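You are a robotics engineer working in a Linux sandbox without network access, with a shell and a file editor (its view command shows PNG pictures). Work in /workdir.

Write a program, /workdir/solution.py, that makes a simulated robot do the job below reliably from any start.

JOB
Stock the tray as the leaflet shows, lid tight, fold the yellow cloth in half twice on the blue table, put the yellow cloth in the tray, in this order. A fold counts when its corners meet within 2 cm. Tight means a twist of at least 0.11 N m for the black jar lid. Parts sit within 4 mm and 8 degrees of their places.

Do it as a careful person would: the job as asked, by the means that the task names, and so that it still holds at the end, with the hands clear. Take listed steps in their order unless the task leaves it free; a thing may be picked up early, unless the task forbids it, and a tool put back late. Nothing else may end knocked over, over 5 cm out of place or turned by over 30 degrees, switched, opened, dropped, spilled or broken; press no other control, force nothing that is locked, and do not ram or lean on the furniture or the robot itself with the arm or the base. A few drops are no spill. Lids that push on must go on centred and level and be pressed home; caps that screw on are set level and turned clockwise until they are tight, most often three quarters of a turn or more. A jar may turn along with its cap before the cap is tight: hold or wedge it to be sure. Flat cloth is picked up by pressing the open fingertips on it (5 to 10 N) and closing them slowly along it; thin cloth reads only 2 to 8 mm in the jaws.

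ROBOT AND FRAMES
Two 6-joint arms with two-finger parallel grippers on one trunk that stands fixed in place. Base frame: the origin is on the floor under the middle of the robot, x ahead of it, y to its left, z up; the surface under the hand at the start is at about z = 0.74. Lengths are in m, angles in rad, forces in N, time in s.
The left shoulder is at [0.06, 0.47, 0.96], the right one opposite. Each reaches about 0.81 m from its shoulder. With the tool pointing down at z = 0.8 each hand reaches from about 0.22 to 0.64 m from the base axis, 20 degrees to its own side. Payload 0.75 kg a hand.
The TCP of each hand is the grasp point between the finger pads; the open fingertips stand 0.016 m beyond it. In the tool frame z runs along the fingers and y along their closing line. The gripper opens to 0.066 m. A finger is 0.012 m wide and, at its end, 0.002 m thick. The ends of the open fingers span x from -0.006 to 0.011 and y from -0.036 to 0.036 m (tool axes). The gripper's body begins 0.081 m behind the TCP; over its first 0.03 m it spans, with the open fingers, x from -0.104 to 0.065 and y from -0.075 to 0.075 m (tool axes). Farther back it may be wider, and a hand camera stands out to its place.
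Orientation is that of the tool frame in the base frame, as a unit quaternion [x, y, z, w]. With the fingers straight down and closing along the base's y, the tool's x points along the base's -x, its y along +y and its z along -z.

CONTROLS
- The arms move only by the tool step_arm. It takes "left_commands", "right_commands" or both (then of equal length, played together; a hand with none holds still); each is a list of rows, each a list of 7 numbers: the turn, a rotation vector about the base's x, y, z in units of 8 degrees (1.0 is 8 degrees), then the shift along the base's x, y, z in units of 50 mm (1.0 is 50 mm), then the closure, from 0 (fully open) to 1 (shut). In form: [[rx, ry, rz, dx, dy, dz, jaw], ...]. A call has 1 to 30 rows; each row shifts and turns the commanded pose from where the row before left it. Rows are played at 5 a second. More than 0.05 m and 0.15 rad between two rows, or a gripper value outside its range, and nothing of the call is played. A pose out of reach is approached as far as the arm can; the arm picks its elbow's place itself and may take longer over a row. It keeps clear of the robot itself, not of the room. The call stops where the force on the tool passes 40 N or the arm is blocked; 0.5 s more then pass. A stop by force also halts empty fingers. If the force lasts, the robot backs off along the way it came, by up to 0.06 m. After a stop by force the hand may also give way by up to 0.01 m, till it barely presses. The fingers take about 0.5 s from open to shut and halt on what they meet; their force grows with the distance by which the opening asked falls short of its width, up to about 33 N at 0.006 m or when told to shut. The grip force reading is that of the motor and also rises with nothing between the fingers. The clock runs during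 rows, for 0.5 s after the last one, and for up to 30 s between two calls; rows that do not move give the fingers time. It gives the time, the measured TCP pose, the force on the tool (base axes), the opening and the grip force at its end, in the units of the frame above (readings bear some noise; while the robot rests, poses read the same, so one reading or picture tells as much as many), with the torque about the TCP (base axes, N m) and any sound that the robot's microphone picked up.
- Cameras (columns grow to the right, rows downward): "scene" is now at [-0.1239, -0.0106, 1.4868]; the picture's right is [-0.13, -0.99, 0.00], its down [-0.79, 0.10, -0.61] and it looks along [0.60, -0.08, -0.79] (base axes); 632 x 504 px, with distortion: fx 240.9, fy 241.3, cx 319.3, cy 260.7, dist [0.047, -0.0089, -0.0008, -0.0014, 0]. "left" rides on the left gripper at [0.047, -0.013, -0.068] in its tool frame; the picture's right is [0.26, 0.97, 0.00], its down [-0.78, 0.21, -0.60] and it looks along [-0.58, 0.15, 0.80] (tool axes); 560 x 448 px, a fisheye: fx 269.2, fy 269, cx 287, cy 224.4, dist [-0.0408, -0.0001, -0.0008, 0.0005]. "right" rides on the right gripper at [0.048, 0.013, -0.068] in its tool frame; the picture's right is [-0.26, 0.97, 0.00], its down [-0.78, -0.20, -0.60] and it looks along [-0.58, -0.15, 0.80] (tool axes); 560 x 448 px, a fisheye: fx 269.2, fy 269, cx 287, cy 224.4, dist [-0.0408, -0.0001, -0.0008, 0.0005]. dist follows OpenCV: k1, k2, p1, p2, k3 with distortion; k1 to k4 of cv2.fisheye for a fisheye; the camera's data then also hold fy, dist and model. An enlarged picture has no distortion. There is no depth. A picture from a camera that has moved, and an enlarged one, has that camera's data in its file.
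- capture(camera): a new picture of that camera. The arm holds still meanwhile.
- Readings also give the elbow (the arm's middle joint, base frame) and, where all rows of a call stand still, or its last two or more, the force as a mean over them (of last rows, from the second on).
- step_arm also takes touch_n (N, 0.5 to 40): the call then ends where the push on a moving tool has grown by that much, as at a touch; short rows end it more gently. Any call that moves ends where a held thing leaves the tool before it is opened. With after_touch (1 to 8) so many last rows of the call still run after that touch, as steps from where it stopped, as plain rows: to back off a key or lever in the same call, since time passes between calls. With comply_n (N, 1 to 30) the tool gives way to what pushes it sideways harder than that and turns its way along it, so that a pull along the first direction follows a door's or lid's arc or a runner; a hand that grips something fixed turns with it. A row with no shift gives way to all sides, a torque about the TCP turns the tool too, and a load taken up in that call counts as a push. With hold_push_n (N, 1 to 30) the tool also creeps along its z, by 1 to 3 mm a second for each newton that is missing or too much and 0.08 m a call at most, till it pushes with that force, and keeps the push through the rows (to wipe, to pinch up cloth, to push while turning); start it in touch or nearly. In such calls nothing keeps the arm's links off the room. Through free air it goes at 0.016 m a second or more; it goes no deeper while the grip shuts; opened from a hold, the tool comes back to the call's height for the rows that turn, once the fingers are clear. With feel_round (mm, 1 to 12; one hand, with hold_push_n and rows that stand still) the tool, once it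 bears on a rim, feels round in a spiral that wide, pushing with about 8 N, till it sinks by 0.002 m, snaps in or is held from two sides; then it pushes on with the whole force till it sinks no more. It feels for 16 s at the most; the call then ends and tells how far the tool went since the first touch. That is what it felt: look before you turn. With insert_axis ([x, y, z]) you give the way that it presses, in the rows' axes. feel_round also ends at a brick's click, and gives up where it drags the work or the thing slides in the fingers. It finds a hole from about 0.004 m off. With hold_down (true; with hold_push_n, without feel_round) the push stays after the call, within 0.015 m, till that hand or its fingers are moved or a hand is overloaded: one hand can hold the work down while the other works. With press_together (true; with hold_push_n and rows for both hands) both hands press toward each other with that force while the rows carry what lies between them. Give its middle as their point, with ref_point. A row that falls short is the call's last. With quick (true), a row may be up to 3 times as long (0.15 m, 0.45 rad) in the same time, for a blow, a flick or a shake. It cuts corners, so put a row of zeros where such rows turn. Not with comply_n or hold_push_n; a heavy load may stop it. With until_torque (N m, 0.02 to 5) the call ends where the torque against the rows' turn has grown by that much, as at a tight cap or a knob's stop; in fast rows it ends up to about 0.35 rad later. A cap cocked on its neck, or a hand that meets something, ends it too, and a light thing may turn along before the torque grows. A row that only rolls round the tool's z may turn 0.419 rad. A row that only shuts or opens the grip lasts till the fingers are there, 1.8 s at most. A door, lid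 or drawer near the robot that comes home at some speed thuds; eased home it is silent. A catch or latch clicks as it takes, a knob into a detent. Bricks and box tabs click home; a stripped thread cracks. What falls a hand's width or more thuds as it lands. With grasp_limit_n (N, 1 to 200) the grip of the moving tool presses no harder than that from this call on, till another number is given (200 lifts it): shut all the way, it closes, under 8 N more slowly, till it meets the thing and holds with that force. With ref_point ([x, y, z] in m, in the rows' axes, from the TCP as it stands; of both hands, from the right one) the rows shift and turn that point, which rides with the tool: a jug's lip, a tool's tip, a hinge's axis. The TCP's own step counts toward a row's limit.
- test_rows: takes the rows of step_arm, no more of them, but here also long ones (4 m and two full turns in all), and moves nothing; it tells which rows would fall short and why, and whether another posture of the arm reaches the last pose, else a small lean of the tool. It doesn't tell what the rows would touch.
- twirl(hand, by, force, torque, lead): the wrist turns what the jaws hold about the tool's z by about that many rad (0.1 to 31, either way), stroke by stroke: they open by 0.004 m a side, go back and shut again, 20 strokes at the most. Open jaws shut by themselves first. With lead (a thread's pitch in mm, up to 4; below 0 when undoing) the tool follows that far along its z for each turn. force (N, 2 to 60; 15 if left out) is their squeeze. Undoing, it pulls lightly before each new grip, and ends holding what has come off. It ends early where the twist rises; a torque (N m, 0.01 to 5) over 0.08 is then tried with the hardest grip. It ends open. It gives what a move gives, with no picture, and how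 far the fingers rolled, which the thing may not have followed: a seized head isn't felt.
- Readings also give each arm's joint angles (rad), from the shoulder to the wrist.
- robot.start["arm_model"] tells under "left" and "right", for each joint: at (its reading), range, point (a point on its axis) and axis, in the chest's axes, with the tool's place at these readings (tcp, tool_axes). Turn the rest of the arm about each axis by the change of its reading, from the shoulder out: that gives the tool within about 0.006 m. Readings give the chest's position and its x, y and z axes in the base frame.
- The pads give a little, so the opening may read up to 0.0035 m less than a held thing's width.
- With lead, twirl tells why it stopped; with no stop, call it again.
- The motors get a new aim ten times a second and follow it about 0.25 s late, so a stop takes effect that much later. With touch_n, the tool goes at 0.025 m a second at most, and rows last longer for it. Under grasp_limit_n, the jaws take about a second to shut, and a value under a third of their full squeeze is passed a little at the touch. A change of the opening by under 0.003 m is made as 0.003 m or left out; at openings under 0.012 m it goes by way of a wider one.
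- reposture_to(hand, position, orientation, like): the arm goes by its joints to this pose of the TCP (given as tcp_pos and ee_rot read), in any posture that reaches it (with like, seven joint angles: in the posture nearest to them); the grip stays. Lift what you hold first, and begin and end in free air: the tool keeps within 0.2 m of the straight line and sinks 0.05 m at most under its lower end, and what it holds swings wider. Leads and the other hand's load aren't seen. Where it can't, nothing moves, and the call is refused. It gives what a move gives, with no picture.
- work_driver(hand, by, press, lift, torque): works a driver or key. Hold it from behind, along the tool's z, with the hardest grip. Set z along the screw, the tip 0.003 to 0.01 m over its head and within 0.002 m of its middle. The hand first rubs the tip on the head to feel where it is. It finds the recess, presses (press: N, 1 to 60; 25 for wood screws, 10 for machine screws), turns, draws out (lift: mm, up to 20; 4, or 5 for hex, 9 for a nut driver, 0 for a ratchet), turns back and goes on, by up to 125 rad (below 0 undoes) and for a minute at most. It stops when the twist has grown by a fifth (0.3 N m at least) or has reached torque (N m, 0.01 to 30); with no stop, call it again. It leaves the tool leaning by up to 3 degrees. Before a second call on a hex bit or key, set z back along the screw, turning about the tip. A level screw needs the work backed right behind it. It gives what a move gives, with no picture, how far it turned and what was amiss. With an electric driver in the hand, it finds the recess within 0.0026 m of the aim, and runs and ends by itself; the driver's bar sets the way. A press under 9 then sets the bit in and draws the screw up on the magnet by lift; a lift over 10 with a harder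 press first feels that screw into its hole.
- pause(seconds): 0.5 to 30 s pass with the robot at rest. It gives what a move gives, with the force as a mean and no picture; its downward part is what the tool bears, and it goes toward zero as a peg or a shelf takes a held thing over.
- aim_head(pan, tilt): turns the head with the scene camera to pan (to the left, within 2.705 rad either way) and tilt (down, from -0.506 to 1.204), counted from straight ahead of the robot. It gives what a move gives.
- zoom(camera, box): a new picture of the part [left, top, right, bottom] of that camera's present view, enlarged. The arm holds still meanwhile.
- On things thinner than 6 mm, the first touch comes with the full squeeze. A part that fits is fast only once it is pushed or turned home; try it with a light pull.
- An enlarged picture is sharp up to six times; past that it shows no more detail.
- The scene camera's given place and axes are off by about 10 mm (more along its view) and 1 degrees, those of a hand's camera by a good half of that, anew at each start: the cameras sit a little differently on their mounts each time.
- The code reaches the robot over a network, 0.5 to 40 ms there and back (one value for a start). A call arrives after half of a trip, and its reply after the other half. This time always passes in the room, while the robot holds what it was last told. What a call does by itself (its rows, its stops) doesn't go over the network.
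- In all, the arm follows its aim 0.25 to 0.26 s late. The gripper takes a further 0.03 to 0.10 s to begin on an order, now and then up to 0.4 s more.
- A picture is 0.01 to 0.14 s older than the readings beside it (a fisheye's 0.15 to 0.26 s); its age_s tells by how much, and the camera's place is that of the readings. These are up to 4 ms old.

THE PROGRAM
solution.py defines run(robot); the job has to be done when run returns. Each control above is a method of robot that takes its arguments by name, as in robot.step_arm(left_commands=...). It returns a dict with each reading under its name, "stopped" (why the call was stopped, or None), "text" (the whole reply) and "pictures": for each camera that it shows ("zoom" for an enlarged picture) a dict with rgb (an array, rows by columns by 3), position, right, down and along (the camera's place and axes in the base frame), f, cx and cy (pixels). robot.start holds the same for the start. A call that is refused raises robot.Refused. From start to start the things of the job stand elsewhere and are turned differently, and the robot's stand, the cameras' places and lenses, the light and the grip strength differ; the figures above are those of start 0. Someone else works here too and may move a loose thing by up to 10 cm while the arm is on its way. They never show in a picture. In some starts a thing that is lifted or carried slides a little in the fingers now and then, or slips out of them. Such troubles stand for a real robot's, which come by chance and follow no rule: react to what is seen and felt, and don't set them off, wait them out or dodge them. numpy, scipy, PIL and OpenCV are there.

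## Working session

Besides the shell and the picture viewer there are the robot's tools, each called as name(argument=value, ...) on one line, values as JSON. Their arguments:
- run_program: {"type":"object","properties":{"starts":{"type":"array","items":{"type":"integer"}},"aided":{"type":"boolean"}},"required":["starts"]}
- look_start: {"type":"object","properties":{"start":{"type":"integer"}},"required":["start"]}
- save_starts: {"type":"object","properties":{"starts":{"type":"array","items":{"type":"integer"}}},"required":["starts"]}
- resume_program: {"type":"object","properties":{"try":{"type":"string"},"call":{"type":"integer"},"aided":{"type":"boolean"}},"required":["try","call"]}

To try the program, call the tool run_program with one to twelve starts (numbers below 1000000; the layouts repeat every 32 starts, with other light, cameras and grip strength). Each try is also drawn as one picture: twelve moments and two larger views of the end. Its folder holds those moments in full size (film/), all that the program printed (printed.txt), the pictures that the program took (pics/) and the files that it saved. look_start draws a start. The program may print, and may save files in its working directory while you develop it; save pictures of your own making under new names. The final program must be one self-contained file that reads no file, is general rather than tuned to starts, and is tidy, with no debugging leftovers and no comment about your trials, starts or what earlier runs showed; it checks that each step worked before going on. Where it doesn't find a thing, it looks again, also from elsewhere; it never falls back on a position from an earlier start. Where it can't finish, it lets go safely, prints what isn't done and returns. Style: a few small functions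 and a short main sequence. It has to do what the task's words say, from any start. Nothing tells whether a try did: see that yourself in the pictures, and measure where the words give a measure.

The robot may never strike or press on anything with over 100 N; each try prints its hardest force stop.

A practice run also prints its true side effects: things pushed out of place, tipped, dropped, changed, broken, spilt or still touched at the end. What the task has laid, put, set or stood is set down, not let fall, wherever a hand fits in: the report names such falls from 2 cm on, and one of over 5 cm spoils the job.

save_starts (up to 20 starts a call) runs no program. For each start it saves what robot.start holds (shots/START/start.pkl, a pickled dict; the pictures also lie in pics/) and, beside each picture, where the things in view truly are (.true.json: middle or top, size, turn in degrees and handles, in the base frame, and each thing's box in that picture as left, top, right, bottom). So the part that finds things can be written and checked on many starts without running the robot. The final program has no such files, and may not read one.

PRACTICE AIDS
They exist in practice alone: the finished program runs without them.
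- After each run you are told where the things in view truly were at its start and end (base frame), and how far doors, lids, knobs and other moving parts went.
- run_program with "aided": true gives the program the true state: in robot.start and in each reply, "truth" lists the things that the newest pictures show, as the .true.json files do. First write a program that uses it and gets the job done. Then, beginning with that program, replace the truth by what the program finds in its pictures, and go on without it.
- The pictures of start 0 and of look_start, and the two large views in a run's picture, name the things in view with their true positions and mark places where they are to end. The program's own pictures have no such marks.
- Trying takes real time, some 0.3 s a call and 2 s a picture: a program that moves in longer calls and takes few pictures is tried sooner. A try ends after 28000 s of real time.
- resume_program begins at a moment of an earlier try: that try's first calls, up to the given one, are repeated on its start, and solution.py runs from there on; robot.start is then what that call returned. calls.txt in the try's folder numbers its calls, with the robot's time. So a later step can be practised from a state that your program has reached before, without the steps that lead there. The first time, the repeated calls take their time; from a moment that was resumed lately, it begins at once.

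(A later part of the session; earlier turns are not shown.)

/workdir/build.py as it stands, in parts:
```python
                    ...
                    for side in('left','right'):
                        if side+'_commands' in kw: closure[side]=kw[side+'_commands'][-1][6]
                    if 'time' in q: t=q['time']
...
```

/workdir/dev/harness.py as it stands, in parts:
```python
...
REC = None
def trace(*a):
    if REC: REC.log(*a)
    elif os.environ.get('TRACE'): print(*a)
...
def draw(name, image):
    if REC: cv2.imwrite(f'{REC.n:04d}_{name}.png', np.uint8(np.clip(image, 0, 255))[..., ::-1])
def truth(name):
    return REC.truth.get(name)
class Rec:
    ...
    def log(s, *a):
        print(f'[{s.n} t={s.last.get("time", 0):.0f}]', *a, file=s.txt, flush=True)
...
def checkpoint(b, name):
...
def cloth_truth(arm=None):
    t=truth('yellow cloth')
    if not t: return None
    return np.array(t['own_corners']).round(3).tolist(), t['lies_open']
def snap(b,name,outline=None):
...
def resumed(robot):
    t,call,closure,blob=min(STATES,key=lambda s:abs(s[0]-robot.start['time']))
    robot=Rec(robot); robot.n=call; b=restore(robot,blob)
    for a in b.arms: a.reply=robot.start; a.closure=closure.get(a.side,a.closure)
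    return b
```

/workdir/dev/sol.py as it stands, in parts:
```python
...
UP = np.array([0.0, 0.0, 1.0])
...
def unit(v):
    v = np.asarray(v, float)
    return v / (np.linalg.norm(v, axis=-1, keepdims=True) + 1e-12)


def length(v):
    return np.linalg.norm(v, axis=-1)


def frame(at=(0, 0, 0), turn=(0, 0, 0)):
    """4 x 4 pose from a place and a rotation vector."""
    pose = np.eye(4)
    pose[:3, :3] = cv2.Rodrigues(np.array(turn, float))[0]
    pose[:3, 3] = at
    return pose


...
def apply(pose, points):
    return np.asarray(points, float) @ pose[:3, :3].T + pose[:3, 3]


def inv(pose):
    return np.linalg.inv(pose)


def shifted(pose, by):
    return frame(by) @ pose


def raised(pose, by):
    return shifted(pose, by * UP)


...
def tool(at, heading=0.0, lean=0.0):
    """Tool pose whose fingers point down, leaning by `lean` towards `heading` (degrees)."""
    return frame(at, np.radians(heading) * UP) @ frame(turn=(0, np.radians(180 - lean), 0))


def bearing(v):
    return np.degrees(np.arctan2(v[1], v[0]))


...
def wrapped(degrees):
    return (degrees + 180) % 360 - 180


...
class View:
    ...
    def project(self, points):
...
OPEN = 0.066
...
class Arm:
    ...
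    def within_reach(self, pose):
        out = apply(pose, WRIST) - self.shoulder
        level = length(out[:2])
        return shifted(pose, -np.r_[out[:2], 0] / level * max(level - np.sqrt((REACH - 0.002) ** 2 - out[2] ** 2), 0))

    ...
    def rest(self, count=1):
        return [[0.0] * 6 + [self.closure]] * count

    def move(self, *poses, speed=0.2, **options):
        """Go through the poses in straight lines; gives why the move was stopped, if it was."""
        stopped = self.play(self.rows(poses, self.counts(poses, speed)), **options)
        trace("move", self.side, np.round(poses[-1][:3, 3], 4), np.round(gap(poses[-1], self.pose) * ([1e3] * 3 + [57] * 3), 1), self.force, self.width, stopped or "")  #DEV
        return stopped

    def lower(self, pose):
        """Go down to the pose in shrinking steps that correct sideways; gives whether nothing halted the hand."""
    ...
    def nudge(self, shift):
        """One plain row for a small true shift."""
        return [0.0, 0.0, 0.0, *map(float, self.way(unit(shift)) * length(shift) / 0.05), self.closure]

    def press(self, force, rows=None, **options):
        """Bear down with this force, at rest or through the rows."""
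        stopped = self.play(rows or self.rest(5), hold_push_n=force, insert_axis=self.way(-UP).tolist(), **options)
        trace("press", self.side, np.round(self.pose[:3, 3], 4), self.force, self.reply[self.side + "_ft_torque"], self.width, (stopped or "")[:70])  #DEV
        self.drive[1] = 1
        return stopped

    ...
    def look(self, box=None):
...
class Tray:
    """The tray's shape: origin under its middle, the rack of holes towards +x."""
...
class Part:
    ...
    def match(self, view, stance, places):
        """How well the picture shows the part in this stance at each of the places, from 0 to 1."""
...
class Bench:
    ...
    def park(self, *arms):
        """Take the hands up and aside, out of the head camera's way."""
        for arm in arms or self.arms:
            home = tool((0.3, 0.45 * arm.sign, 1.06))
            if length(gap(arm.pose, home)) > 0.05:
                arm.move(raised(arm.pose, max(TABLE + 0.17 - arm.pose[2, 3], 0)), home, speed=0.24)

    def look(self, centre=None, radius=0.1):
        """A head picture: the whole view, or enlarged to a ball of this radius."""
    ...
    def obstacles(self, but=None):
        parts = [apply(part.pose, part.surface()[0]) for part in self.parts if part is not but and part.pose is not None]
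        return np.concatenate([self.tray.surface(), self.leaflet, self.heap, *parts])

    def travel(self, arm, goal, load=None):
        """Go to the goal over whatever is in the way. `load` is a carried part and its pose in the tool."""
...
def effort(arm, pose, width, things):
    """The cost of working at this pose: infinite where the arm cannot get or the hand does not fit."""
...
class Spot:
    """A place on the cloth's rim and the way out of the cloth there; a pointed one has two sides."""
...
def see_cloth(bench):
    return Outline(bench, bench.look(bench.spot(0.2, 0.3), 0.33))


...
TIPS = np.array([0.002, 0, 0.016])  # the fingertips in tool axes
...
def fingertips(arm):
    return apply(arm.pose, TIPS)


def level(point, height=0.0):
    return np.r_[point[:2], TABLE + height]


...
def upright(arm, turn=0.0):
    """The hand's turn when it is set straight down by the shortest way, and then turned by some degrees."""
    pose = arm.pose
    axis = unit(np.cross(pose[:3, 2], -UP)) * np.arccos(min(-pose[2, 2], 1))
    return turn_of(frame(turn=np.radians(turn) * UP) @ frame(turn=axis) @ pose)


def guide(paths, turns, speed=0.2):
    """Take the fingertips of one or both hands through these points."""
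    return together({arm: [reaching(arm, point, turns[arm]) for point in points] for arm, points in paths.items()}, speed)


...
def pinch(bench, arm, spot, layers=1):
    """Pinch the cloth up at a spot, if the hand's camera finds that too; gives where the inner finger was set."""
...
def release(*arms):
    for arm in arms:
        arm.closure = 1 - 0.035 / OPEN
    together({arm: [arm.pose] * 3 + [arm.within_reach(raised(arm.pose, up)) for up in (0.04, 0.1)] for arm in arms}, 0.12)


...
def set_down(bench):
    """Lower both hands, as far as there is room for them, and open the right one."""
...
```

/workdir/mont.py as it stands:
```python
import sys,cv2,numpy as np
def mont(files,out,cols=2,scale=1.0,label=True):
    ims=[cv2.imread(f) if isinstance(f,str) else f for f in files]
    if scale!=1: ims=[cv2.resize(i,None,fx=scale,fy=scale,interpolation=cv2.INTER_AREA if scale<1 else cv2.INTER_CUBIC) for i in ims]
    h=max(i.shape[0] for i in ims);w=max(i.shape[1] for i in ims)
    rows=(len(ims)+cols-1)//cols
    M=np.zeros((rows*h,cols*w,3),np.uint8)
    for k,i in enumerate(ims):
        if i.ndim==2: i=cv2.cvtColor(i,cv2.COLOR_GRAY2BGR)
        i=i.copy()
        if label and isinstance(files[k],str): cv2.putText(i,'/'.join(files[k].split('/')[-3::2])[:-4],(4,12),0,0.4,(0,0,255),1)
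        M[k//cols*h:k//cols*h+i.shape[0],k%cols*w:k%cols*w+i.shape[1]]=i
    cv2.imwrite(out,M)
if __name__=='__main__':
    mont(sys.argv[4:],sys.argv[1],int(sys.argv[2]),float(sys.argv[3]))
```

View /tmp/m.png

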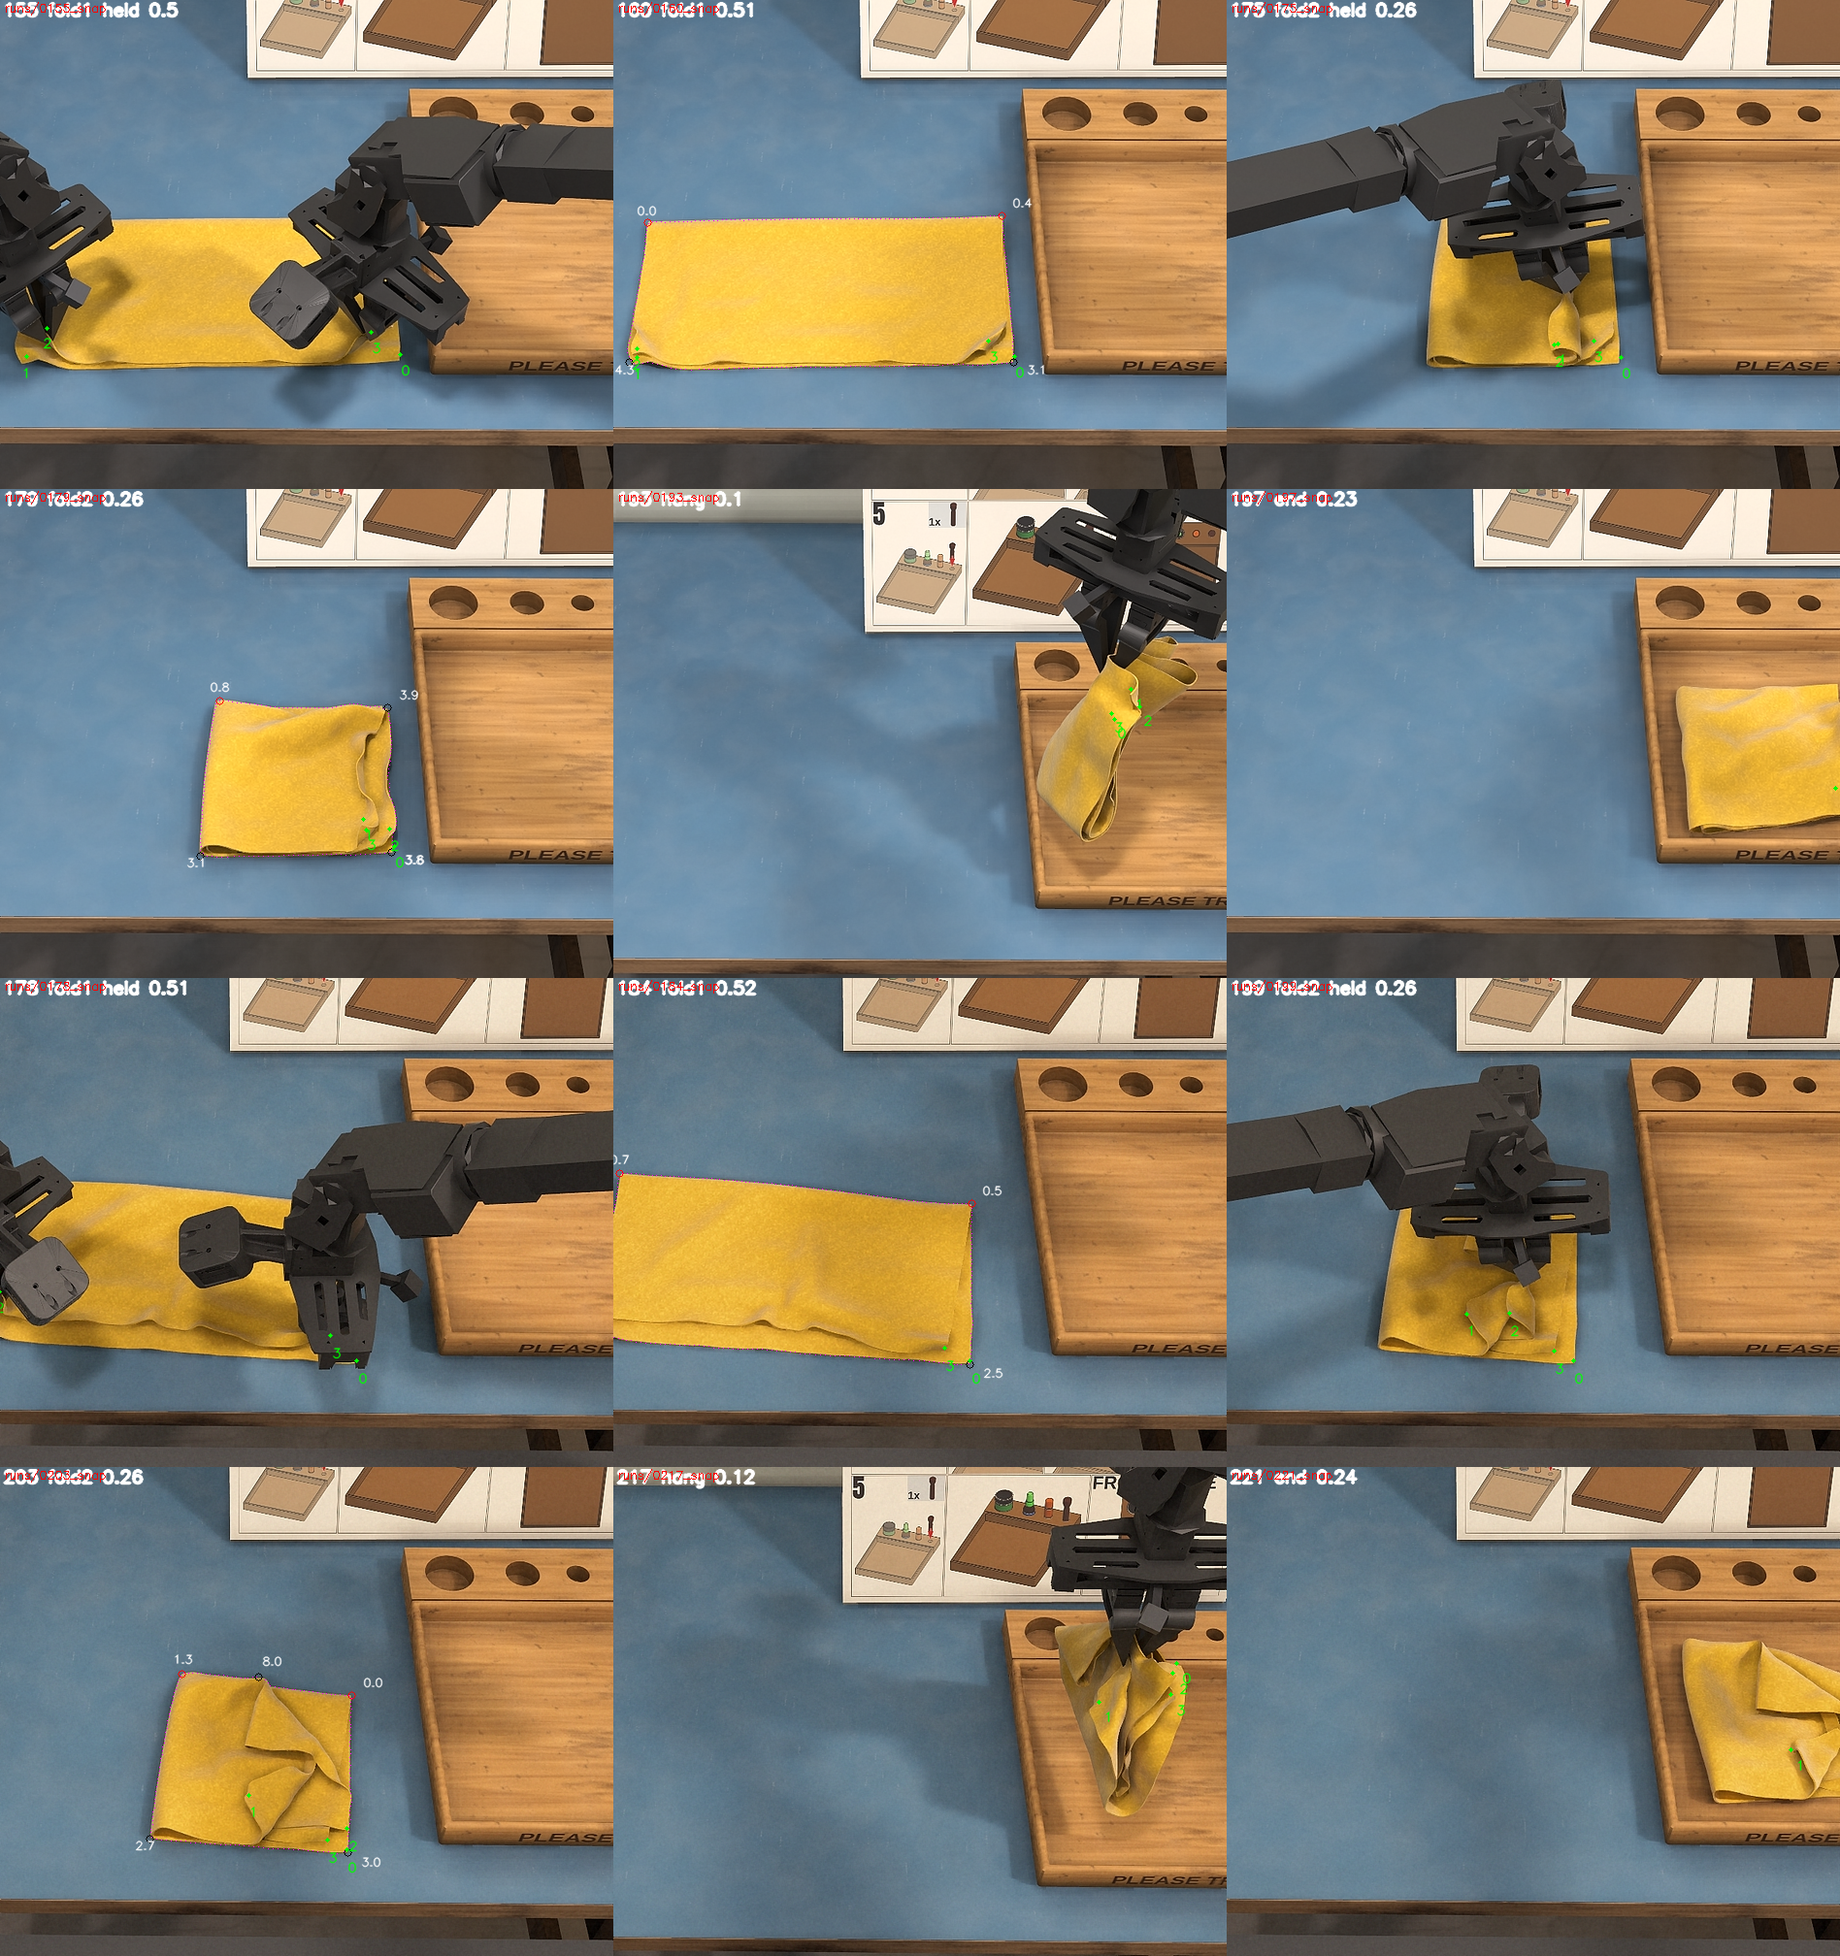

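```bash
cd /workdir; cat > exp/fold2.py <<'E'
def gaps():
    c=np.array(truth('yellow cloth')['own_corners']); return [round(1000*length(c[i]-c[j])) for i,j in ((0,1),(1,2),(2,3),(3,0),(0,2),(1,3))]
def shot(b,name,c=None,r=0.2):
    v=b.look(np.array(truth('yellow cloth')['centre']) if c is None else c,r); t=truth('yellow cloth')
    trace('shot',name,cloth_truth(),gaps(),[a.width for a in b.arms])
    img=np.uint8(v.rgb).copy(); px=lambda p:tuple(int(round(u)) for u in v.project(p))
    for k,c in enumerate(t['own_corners']): cv2.circle(img,px(c),2,(0,255,0),-1); cv2.putText(img,f'{k}',px(np.add(c,(-0.015,0.0,0))),0,0.45,(0,255,0),1,cv2.LINE_AA)
    cv2.putText(img,f'{REC.n} {name} {gaps()}',(3,16),0,0.55,(255,255,255),2,cv2.LINE_AA); draw('snap',img)
def gather_pose(b,arm,at,along,span):
    things,best=b.obstacles(),(np.inf,None)
    for lean in (0,10,20,-10,-20,28,36):
        for side in (90,-90):
            heading=bearing(along)+side
            pose=tool(level(at),heading,lean)@frame(-TIPS)
            roll=abs(wrapped(heading-bearing(at-arm.shoulder)))/90
            best=min(best,(effort(arm,pose,span,things)+abs(lean)/12+roll,pose),key=lambda b:b[0])
    return best[1]
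def touch(b,arm,pose,span,force):
    arm.closure=1-span/OPEN
    b.travel(arm,arm.within_reach(raised(pose,0.06))); arm.move(raised(pose,0.03)); arm.lower(raised(pose,0.006)); arm.press(force)
    trace('touch',arm.side,fingertips(arm),np.round((fingertips(arm)-apply(pose,TIPS))*1000,1),np.round(pose[:3,2],2))
def gather(b,places,along,span=0.04):
    for arm,at in places.items(): touch(b,arm,gather_pose(b,arm,at,along,span),span,7)
    cs=np.linspace(1-span/OPEN,1,8)[1:].tolist()+[1.0]*3
    r=b.robot.step_arm(**{a.side+'_commands':[[0.0]*6+[c] for c in cs] for a in places},hold_push_n=7,insert_axis=[0,0,-1.0])
    for a in places: a.reply=r; a.closure=1.0
    trace('gathered',[(fingertips(a),a.width,a.force) for a in places],r['stopped'])
def iron(b,arm,tip,out):
    touch(b,arm,gather_pose(b,arm,tip-0.032*out,out,0.05),0.006,3)
    cs=np.linspace(arm.closure,1-0.044/OPEN,7)[1:]; arm.closure=float(cs[-1])
    arm.press(3,[arm.nudge(out*0.019/6)[:6]+[float(c)] for c in cs]+arm.rest(2))
    arm.move(raised(arm.pose,0.03),shifted(arm.pose,(0.05,0.08,0.1)))
def run(robot):
    b=resumed(robot); L,R=b.arms
    set_down(b); release(L); b.park(); o=see_cloth(b); shot(b,'flat')
    tip=o.points[(o.points@(-1,1,0)).argmax()]
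    iron(b,L,tip,unit((-1,1,0))); shot(b,'ironed')
    b.park(); o=see_cloth(b); box,size=o.box(b.desk); trace('box',box[:3,3],bearing(box[:3,0]),size)
    X,Y=box[:3,0],box[:3,1]
    local=apply(inv(box),o.points); near=np.median(local[(abs(local[:,1])<0.12)&(local[:,0]<0),0])
    at={a:apply(box,(near+0.16,a.sign*(size[1]/2-0.015),0)) for a in b.arms}
    gather(b,at,X); shot(b,'gathered')
    turns={a:upright(a) for a in b.arms}; p={a:level(fingertips(a)) for a in b.arms}
    guide({a:[p[a]+z*UP+x*X for x,z in ((0,0.05),(0,0.19),(-0.2,0.18))] for a in b.arms},turns,0.12); shot(b,'hang',r=0.25)
    guide({a:[p[a]+z*UP+x*X for x,z in ((-0.17,0.15),(-0.02,0.05),(0.01,0.012))] for a in b.arms},turns,0.1)
    release(L,R); b.park(); o=see_cloth(b); shot(b,'fold1'); checkpoint(b,'fold1')
    box,size=o.box(b.desk); trace('box',box[:3,3],bearing(box[:3,0]),size); X,Y=box[:3,0],box[:3,1]
    gather(b,{L:box[:3,3]},Y,0.05); shot(b,'gathered2')
    turns={L:upright(L)}; p=level(fingertips(L))
    guide({L:[p+z*UP+y*Y for y,z in ((0,0.05),(0,0.19),(0.12,0.18))]},turns,0.12); shot(b,'hang2',r=0.25)
    guide({L:[p+z*UP+y*Y for y,z in ((0.09,0.15),(-0.06,0.05),(-0.09,0.014))]},turns,0.1)
    release(L); b.park(); shot(b,'fold2',r=0.13); checkpoint(b,'fold2')
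    o=see_cloth(b); box,size=o.box(b.desk); trace('box',box[:3,3],bearing(box[:3,0]),size)
    inner=pinch(b,R,Spot(apply(box,(0,-size[1]/2,0)),-box[:3,1]),4)
    if inner is None: return
    turn={R:upright(R,wrapped(bearing(b.tray.pose[:3,0])-bearing(box[:3,0])))}; well=b.tray.pose@frame((*Tray.WELL,Tray.FLOOR))
    guide({R:[level(inner+0.04*box[:3,1],0.1),level(inner+0.04*box[:3,1],0.19),apply(well,(0,0.07,0.18))]},turn,0.12); shot(b,'hang3',r=0.2)
    guide({R:[apply(well,(0,y,z)) for y,z in ((0.07,0.13),(0.0,0.07),(-0.045,0.015))]},turn,0.08); release(R); b.park(); shot(b,'end',r=0.13)
E
python3 build.py exp/fold2.py 016_start8:152 016_start0:175
```

```text
(no output)
```

resume_program(try="016_start8", call=152, aided=true)

```text
start 8: the program ran to its end; ended at 332 s after 79 calls; force stops 0; side effects: trial jar on the floor; trial lid on the floor; trial stick on the floor; trial spray on the floor; trial roller broken; picture: runs/019_start8/film.png
truly, at the start (base frame, m): white tester jar middle [0.502, 0.214, 0.766], turned 130.0 degrees; tester spray middle [0.611, 0.081, 0.779], turned 102.0 degrees; orange roll-on middle [0.343, 0.042, 0.775], turned -9.0 degrees; massage stick middle [0.431, 0.026, 0.749], turned -119.0 degrees; black jar lid middle [0.538, 0.003, 0.747], turned -108.0 degrees; yellow cloth middle [0.587, 0.379, 0.758], its own corners [[0.549, 0.308, 0.741], [0.5, 0.455, 0.741], [0.642, 0.381, 0.771], [0.644, 0.257, 0.741]], 30% lying open; blue table top [0.596, 0.068, 0.74], turned 90.0 degrees; tray top [0.466, -0.232, 0.746], turned -90.0 degrees; wooden tray middle [0.5, -0.232, 0.755], turned -90.0 degrees
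truly, at the end (base frame, m): white tester jar middle [0.295, 0.158, 0.022], turned 107.0 degrees; tester spray middle [0.554, -0.007, 0.015], turned 63.0 degrees; orange roll-on middle [-8.401, 3.497, -59.965], turned -9.0 degrees; yellow cloth middle [0.455, -0.242, 0.754], its own corners [[0.382, -0.195, 0.749], [0.389, -0.173, 0.75], [0.392, -0.149, 0.747], [0.399, -0.205, 0.754]], 25% lying open; blue table top [0.596, 0.068, 0.74], turned 90.0 degrees; tray top [0.466, -0.232, 0.746], turned -90.0 degrees; spray carton middle [0.396, -0.51, 0.756], turned -6.0 degrees; soap middle [0.511, -0.51, 0.75], turned -6.0 degrees; gift box right front ear middle [0.376, -0.676, 0.741], turned to -0.0 degrees (shut 90.0, open 0.0); gift box inner wall middle [0.496, -0.623, 0.741], turned to -0.0 degrees (shut 90.0, open 0.0); gift box wall top middle [0.496, -0.65, 0.741], turned to -0.0 degrees (shut 90.0, open 0.0); balm tin middle [0.601, -0.515, 0.749], turned -90.0 degrees; gift box front wall middle [0.496, -0.677, 0.741], turned to -0.0 degrees (shut 90.0, open 0.0); wooden tray middle [0.5, -0.232, 0.755], turned -90.0 degrees; red coupling middle [0.566, 0.622, 0.748], turned 90.0 degrees
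truly, parts that move: gift box inner wall turns from 90 (shut) to 0 (open) degrees: -0 at the start, -0 to -0 on the way, -0 at the end; gift box right front ear turns from 90 (shut) to 0 (open) degrees: -0 at the start, -0 to -0 on the way, -0 at the end; gift box wall top turns from 90 (shut) to 0 (open) degrees: -0 at the start, -0 to -0 on the way, -0 at the end; gift box front wall turns from 90 (shut) to 0 (open) degrees: -0 at the start, -0 to -0 on the way, -0 at the end; gift box left front ear turns from 90 (shut) to 0 (open) degrees: -0 at the start, -0 to -0 on the way, -0 at the end
```

```bash
cd /workdir; r=$(ls runs | tail -1); echo $r; grep -v "\] move\|\] press" runs/$r/log.txt | cut -c1-250; python3 mont.py /tmp/m.png 4 0.75 runs/$r/*_snap.png
```

```text
019_start8
[160 t=222] shot flat ([[0.361, -0.088, 0.741], [0.356, 0.221, 0.741], [0.658, 0.233, 0.748], [0.612, -0.046, 0.745]], 0.94) [309, 302, 283, 255, 437, 370] [0.0349, 0.0355]
[167 t=232] touch left [0.3755 0.2054 0.7401] [-0.1  1.   0.1] [ 0.  0. -1.]
[170 t=236] shot ironed ([[0.342, -0.067, 0.741], [0.335, 0.243, 0.741], [0.64, 0.252, 0.749], [0.591, -0.027, 0.745]], 0.95) [310, 305, 283, 252, 437, 372] [0.0437, 0.0355]
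[172 t=238] box [0.4895 0.0973 0.742 ] 1.8357745409011845 [0.3269 0.3208]
[179 t=248] touch left [0.4829 0.2422 0.7411] [ 0.3 -0.3  1.1] [ 0. -0. -1.]
[186 t=258] touch right [ 0.4942 -0.0463  0.7434] [2.2 1.8 3.4] [-0.01  0.17 -0.98]
[187 t=262] gathered [(array([0.4842, 0.2417, 0.7411]), 0.0022, array([-0.1,  0.9,  9.8])), (array([ 0.4964, -0.0405,  0.743 ]), 0.0022, array([ 0.1, -0.2,  9.8]))] None
[188 t=262] shot gathered ([[0.371, -0.073, 0.741], [0.349, 0.238, 0.741], [0.629, 0.257, 0.749], [0.582, -0.02, 0.745]], 0.86) [312, 281, 281, 218, 419, 348] [0.0022, 0.0022]
[190 t=266] shot hang ([[0.295, -0.071, 0.785], [0.283, 0.235, 0.779], [0.29, 0.248, 0.772], [0.3, -0.043, 0.782]], 0.11) [306, 16, 291, 29, 319, 279] [0.0022, 0.0022]
[196 t=279] shot fold1 ([[0.395, -0.072, 0.741], [0.373, 0.234, 0.744], [0.382, 0.247, 0.741], [0.411, -0.049, 0.751]], 0.49) [307, 16, 298, 30, 319, 286] [0.0351, 0.0351]
[196 t=279] box [0.4411 0.0915 0.742 ] 2.9038190841674805 [0.166  0.3255]
[203 t=289] touch left [0.4425 0.0917 0.7407] [1.4 0.2 0.7] [ 0.  0. -1.]
[204 t=293] gathered [(array([0.4426, 0.09  , 0.7408]), 0.0027, array([-2.3,  1.9, 10.5]))] None
[205 t=293] shot gathered2 ([[0.397, -0.053, 0.741], [0.375, 0.211, 0.741], [0.386, 0.232, 0.741], [0.412, -0.031, 0.751]], 0.43) [265, 24, 264, 28, 285, 245] [0.0027, 0.0351]
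[207 t=297] shot hang2 ([[0.405, 0.208, 0.77], [0.415, 0.245, 0.78], [0.421, 0.23, 0.745], [0.417, 0.205, 0.788]], 0.09) [40, 39, 50, 22, 37, 41] [0.0025, 0.0351]
[211 t=306] shot fold2 ([[0.376, 0.111, 0.747], [0.388, 0.129, 0.741], [0.396, 0.158, 0.742], [0.396, 0.097, 0.744]], 0.27) [22, 30, 61, 25, 51, 33] [0.0346, 0.0351]
[212 t=306] box [0.4502 0.0706 0.742 ] -0.3897552490234375 [0.1647 0.1822]
[215 t=311] spot right [ 0.4496 -0.0205  0.742 ] 0.0 (array([0., 5., 6.]), 0.0)
[222 t=319] closed [ 5.6 -6.  -0.8]
[225 t=320] pinch right [ 0.4496 -0.0155  0.748 ] -90 [ 0.17  0.09 -0.98] width 0.0052 inner [0.4499 0.0398 0.7476] tips [0.4508 0.0388 0.7603] truth ([[0.374, 0.123, 0.746], [0.387, 0.139, 0.741], [0.395, 0.17, 0.742], [0.395, 0.11, 0.744]], 0.23)
[227 t=324] shot hang3 ([[0.393, -0.163, 0.8], [0.407, -0.143, 0.799], [0.411, -0.137, 0.766], [0.409, -0.156, 0.822]], 0.08) [24, 34, 59, 28, 46, 26] [0.0346, 0.005]
[231 t=332] shot end ([[0.382, -0.195, 0.749], [0.389, -0.173, 0.75], [0.392, -0.149, 0.747], [0.399, -0.205, 0.754]], 0.25) [23, 24, 57, 20, 47, 34] [0.0346, 0.0349]
```

View /tmp/m.png

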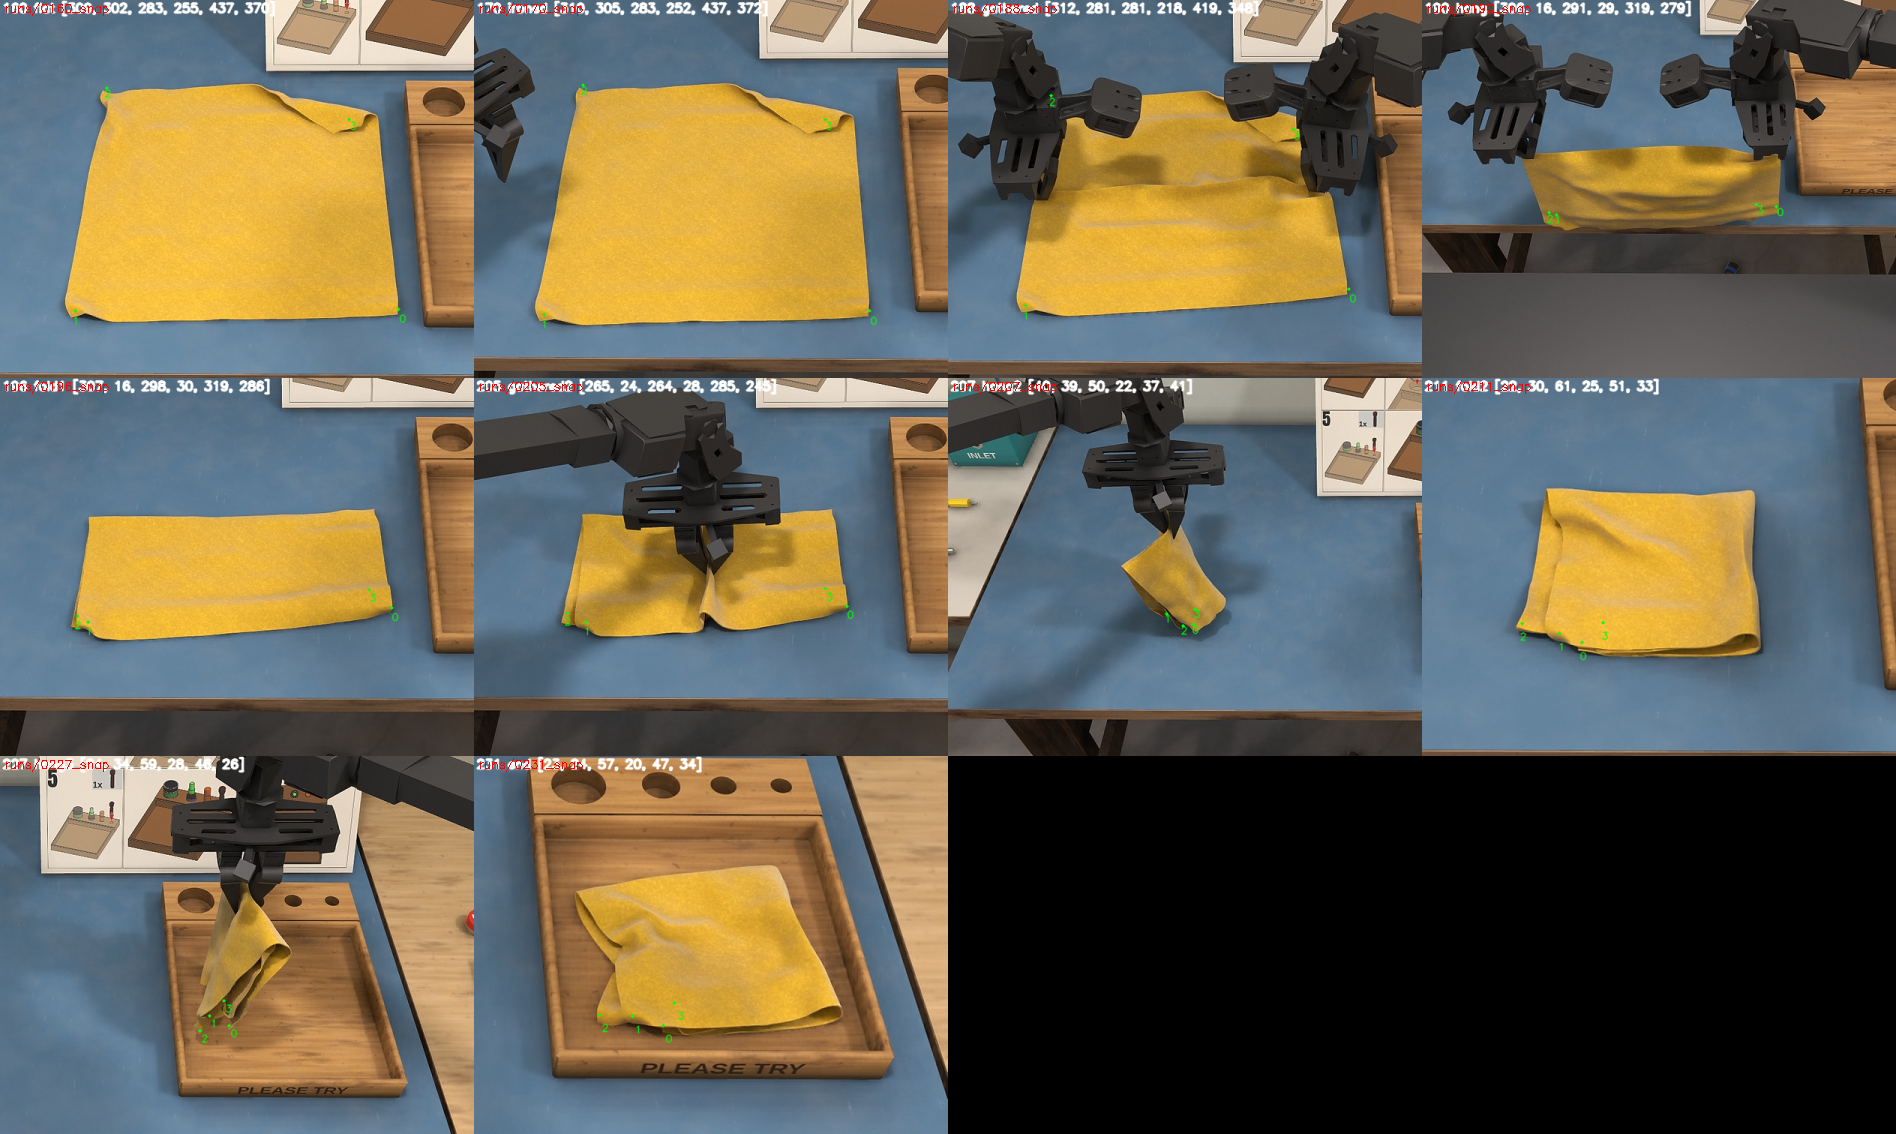

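```bash
cd /workdir; cat > dev/grips.py <<'E'
import sys,re,glob,numpy as np
num=lambda s:np.array([float(x) for x in re.findall(r'-?\d+\.?\d*(?:e-?\d+)?',s)])
for f in sorted(glob.glob('runs/016_start*/log.txt')):
    var='';doubt=None
    for l in open(f):
        if 'variant' in l: var=l.strip()[-2]
        if '] spot' in l: doubt=re.findall(r'\] (\d+\.\d) ',l)
        m=re.match(r'\[(\d+) t=(\d+)\] pinch (\w+) (\[.*?\]) (\S+) (\[.*?\]) width (\S+) inner (\[.*?\]) tips (\[.*?\]) truth \((\[\[.*\]\])',l)
        if m:
            n,t,side,at,be,ax,w,inner,tips,c=m.groups(); c=num(c).reshape(4,3); tips=num(tips); k=np.linalg.norm(c-tips,axis=1).argmin(); d=c[k]-tips
            o=np.array([np.cos(np.radians(float(be))),np.sin(np.radians(float(be))),0])
            if np.linalg.norm(d)<0.03 and float(doubt[0])<1.6: print(f.split('/')[1][9:],'v'+var,n,side[0],'c',k,'dir',be,'lean',round(np.degrees(np.arccos(-num(ax)[2]))),'w',w,'out %d side %d up %d'%(1e3*d@o,1e3*np.cross(o,d)[2],1e3*d[2]))
E
python3 dev/grips.py; python3 - <<'E'
import cv2,numpy as np
fs=['016_start8/p0090_left.png','016_start0/p0090_left.png','016_start0/p0157_left.png','016_start0/p0171_right.png','016_start1/p0156_left.png','016_start1/p0168_right.png','016_start2/p0155_left.png','016_start2/p0174_right.png']
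ims=[]
for f in fs:
    i=cv2.imread('/workdir/runs/'+f)
    if i is None: print(f); i=np.zeros((448,560,3),np.uint8)
    i=i[130:290,200:380]; ims.append(cv2.resize(i,None,fx=2.4,fy=2.4,interpolation=cv2.INTER_CUBIC))
cv2.imwrite('/tmp/m.png',np.vstack([np.hstack(ims[:4]),np.hstack(ims[4:])]))
E
```

```text
0 v1 90 l c 1 dir 151 lean 0 w 0.0018 out 3 side -2 up 1
0 v1 133 r c 0 dir 171 lean 11 w 0.0017 out 8 side 4 up -3
0 v1 157 l c 2 dir 139 lean 0 w 0.0017 out 1 side 0 up 15
0 v1 171 r c 3 dir -137 lean 0 w 0.0026 out 0 side 4 up 0
0 v1 245 l c 3 dir -180 lean 0 w 0.002 out 0 side 1 up 0
1 v1 91 l c 3 dir -83 lean 11 w 0.0023 out -4 side 4 up 0
1 v1 132 r c 2 dir -34 lean 20 w 0.0023 out 0 side 6 up -2
1 v1 156 l c 0 dir 135 lean 0 w 0.0026 out 3 side -3 up 1
1 v1 168 r c 1 dir -140 lean 0 w 0.002 out -4 side 2 up 0
1 v1 215 r c 1 dir 178 lean 11 w 0.0029 out -1 side -1 up -1
18 v0 92 l c 1 dir 111 lean 0 w 0.002 out 0 side 0 up 0
2 v0 90 l c 0 dir -113 lean 0 w 0.0027 out 7 side 2 up -9
2 v0 112 l c 3 dir -53 lean 20 w 0.0023 out 3 side 1 up -6
2 v0 131 r c 0 dir -74 lean 20 w 0.0016 out 0 side 0 up 13
2 v0 155 l c 2 dir 130 lean 0 w 0.002 out 2 side -1 up 11
2 v0 174 r c 1 dir -140 lean 0 w 0.002 out 1 side -1 up 0
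2 v0 198 l c 3 dir 134 lean 0 w 0.002 out 2 side 3 up 3
2 v0 217 r c 0 dir -137 lean 0 w 0.0023 out 1 side -3 up 2
22 v1 89 l c 1 dir 117 lean 0 w 0.0019 out -2 side 0 up 5
22 v1 130 r c 0 dir 177 lean 11 w 0.0015 out 2 side -4 up 6
22 v1 154 l c 2 dir 130 lean 0 w 0.0019 out 0 side 0 up 16
22 v1 167 r c 3 dir -138 lean 0 w 0.0028 out 2 side -2 up 0
22 v1 285 r c 2 dir 164 lean 11 w 0.0 out 24 side 8 up -6
22 v1 324 r c 2 dir 160 lean 20 w 0.0 out 25 side 0 up -2
3 v1 176 r c 0 dir -168 lean 0 w 0.0023 out 4 side 0 up 3
3 v1 201 l c 2 dir 135 lean 0 w 0.0062 out 5 side 1 up 16
3 v1 213 r c 3 dir -144 lean 0 w 0.0025 out 4 side -2 up 0
3 v1 237 r c 1 dir 143 lean 28 w 0.0025 out 4 side 0 up -2
5 v1 90 l c 3 dir -43 lean 28 w 0.002 out 1 side 0 up 3
5 v1 152 l c 0 dir 156 lean 0 w 0.0023 out 0 side -1 up 11
8 v1 90 l c 1 dir 137 lean 0 w 0.0022 out -5 side -2 up 0
8 v1 111 r c 0 dir 173 lean 36 w 0.002 out -2 side 3 up -5
8 v1 135 l c 2 dir 129 lean 0 w 0.002 out -4 side -4 up 4
8 v1 148 r c 3 dir -138 lean 0 w 0.0023 out -2 side 1 up 0
```

View /tmp/m.png

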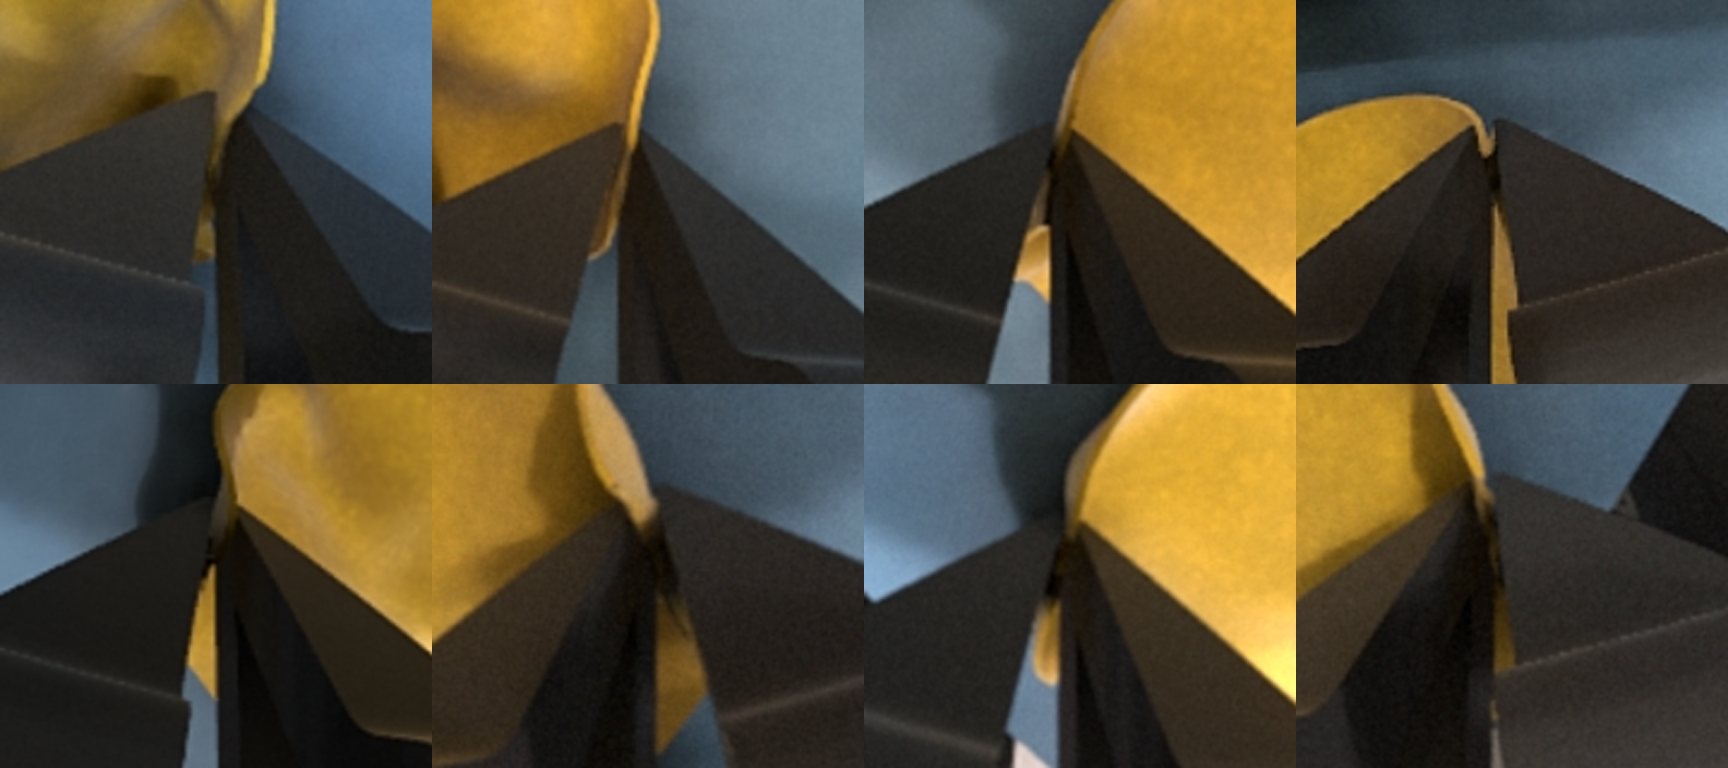

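```bash
cd /workdir; cat > dev/tails.py <<'E'
import sys,re,glob,numpy as np
num=lambda s:np.array([float(x) for x in re.findall(r'-?\d+\.?\d*(?:e-?\d+)?',s)])
for f in sorted(glob.glob('runs/016_start*/log.txt')):
    last='';out=[]
    for l in open(f):
        if '] pinch' in l: last=l.split('pinch ')[1][0]
        if '] lay' in l: last=''
        m=re.match(r'\[(\d+) t=(\d+)\] snap spread \((\[\[.*\]\]), ([\d.]+)\) \[\(.left., array\((.*?)\)',l)
        if m and last=='l':
            c=num(m.group(3)).reshape(4,3); out.append(m.group(1)+':'+str(np.sort(np.linalg.norm(c-num(m.group(5)),axis=1)*100).round().astype(int))); last=''
    print(f.split('/')[1][9:],*out)
E
python3 dev/tails.py; grep -E "^\[(19[89]|20[0-9]) " runs/016_start8/log.txt | cut -c1-260; cat src/10_geometry.py | grep -A2 "^def " | grep -v "^--" | grep "def \|\"\"\""; grep -n "def effort" -A12 src/70_stock.py; grep -n "def hidden" -A12 src/20_view.py
```

```text
0 95:[ 0 13 16 40] 250:[ 0 18 20 35] 272:[ 3 13 22 34]
1 96:[ 0 27 28 32] 247:[ 2 10 21 35]
18 97:[ 0 12 18 34] 125:[ 2 13 21 38] 153:[ 2 25 28 38] 197:[ 2 23 27 39]
2 95:[ 9 17 28 30] 117:[ 1 21 27 28] 161:[ 1 28 29 41] 204:[ 1 23 29 37] 272:[ 1  2 22 22]
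22 94:[ 1 17 18 35] 247:[ 1 20 26 32]
3 99:[ 2 19 26 34] 294:[ 1 18 19 39]
5 95:[ 1 27 30 30] 117:[ 2 17 20 34] 157:[ 1 24 27 42]
8 95:[ 1 24 28 35]
[198 t=270] move2 left [0.2636 0.246  1.036 ] [53.6  0.6 10.6 -0.7  0.3 -0.5] [ 7.4 -6.3  2.8] 0.002 
[198 t=270] move2 right [ 0.2639 -0.0083  1.036 ] [31.9 -3.9  8.4  4.6 -2.9  0.3] [ -6.7 -11.8  -5.8] 0.0031 
[199 t=270] snap lay ([[0.296, -0.062, 0.786], [0.291, 0.192, 0.806], [0.324, 0.244, 1.037], [0.298, -0.004, 1.032]], 0.14) [('left', array([0.319, 0.245, 1.031]), 0.002), ('right', array([ 0.298, -0.013,  1.028]), 0.0031)] None
[200 t=271] move2 left [0.5616 0.246  0.816 ] [-252.6    3.2  211.7   -0.8    0.3   -0.8] [ 5.5 -5.4  3. ] 0.002 
[200 t=271] move2 right [ 0.5559 -0.0138  0.814 ] [-272.1    3.1  187.5  -18.1   20.6   -0. ] [2.3 4.4 0.3] 0.0031 
[201 t=271] snap lay ([[0.3, -0.043, 0.744], [0.317, 0.202, 0.782], [0.315, 0.246, 1.018], [0.285, -0.004, 0.988]], 0.13) [('left', array([0.31 , 0.247, 1.012]), 0.002), ('right', array([ 0.285, -0.012,  0.985]), 0.0031)] None
[202 t=272] move2 left [0.3191 0.2492 0.9877] [-3.2  0.6  2.8 -0.4 -0.5 -0.6] [ 1.1 -0.3  3.3] 0.002 
[202 t=272] move2 right [ 0.2938 -0.0107  0.9615] [-1.9 -1.7  4.8  0.3 -0.2  0.3] [-1.2 -1.7  1.9] 0.0031 
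[203 t=275] move2 right [ 0.2919 -0.0124  1.0662] [ 0.5  0.9 -1.   0.   0.1  0.1] [ -7.3 -13.7  -6.4] 0.0349 
[204 t=281] move right [ 0.3  -0.45  1.06] [-2.  -1.4  0.1  0.  -0.2 -0.2] [6.4 1.2 1.4] 0.0349 
[206 t=281] snap spread ([[0.284, 0.258, 0.568], [0.339, 0.243, 0.741], [0.322, 0.248, 0.978], [0.278, 0.239, 0.712]], 0.1) [('left', array([0.317, 0.248, 0.975]), 0.002), ('right', array([ 0.296, -0.451,  1.044]), 0.0349)] 0.147
[206 t=281] step 0 3
[207 t=283] move2 left [0.3159 0.2498 1.0905] [ 0.2  0.9 -1.5  0.1  0.   0.6] [-4.9  4.4 -4.6] 0.0349 
[208 t=288] move left [0.3  0.45 1.06] [-1.1 -1.5  4.   0.2 -0.4 -0.2] [ 4.  -1.2  1.9] 0.0349 
def unit(v):
def length(v):
def frame(at=(0, 0, 0), turn=(0, 0, 0)):
    """4 x 4 pose from a place and a rotation vector."""
def turn_of(pose):
def apply(pose, points):
def inv(pose):
def shifted(pose, by):
def raised(pose, by):
def nudged(pose, x):
    """The pose shifted by x[:3] and turned about its own origin by x[3:], in base axes."""
def gap(start, end):
    """The nudge that takes start to end."""
def tool(at, heading=0.0, lean=0.0):
    """Tool pose whose fingers point down, leaning by `lean` towards `heading` (degrees)."""
def bearing(v):
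def towards(degrees):
def wrapped(degrees):
def solve(residual, x, spread, rounds=3, tolerance=np.inf):
    """Robust Gauss-Newton with a zero-mean prior; gives the solution and its information."""
12:def effort(arm, pose, width, things):
13-    """The cost of working at this pose: infinite where the arm cannot get or the hand does not fit."""
14-    if arm.stretch(pose) > REACH:
15-        return np.inf
16-    room = min(clearance(raised(pose, up), width, things) for up in (0, 0.03))
17-    if room < 0.003:
18-        return np.inf
19-    return arm.strain(pose) + 0.1 * arm.strain(arm.within_reach(raised(pose, 0.06))) + 0.01 / min(room, 0.02)
20-
21-
22-def holds(part, pose):
23-    """Ways to take the part at this pose: (lean, tool pose) for the fingers round its gripping height."""
24-    if pose[2, 2] > 0.5:
61:    def hidden(self, points):
62-        """Which of these points lie behind the fingers of the hand that goes with this view."""
63-        if self.hand is None:
64-            return np.zeros(np.shape(points)[:-1], bool)
65-        points, eye = apply(inv(self.hand), points), apply(inv(self.hand), self.eye)
66-        ray = unit(points - eye)[..., None, :]
67-        near = np.maximum(-ray @ eye - 0.075, 0.03)
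68-        steps = np.minimum(near + np.arange(0, 0.11, 0.004), length(points - eye)[..., None])
69-        return hand_distance(eye + ray * steps[..., None], self.width).min(-1) < 0.0015
70-
71-
72-def sample(image, pixels):
73-    """Bilinear values of an image at an array of pixel positions."""
```

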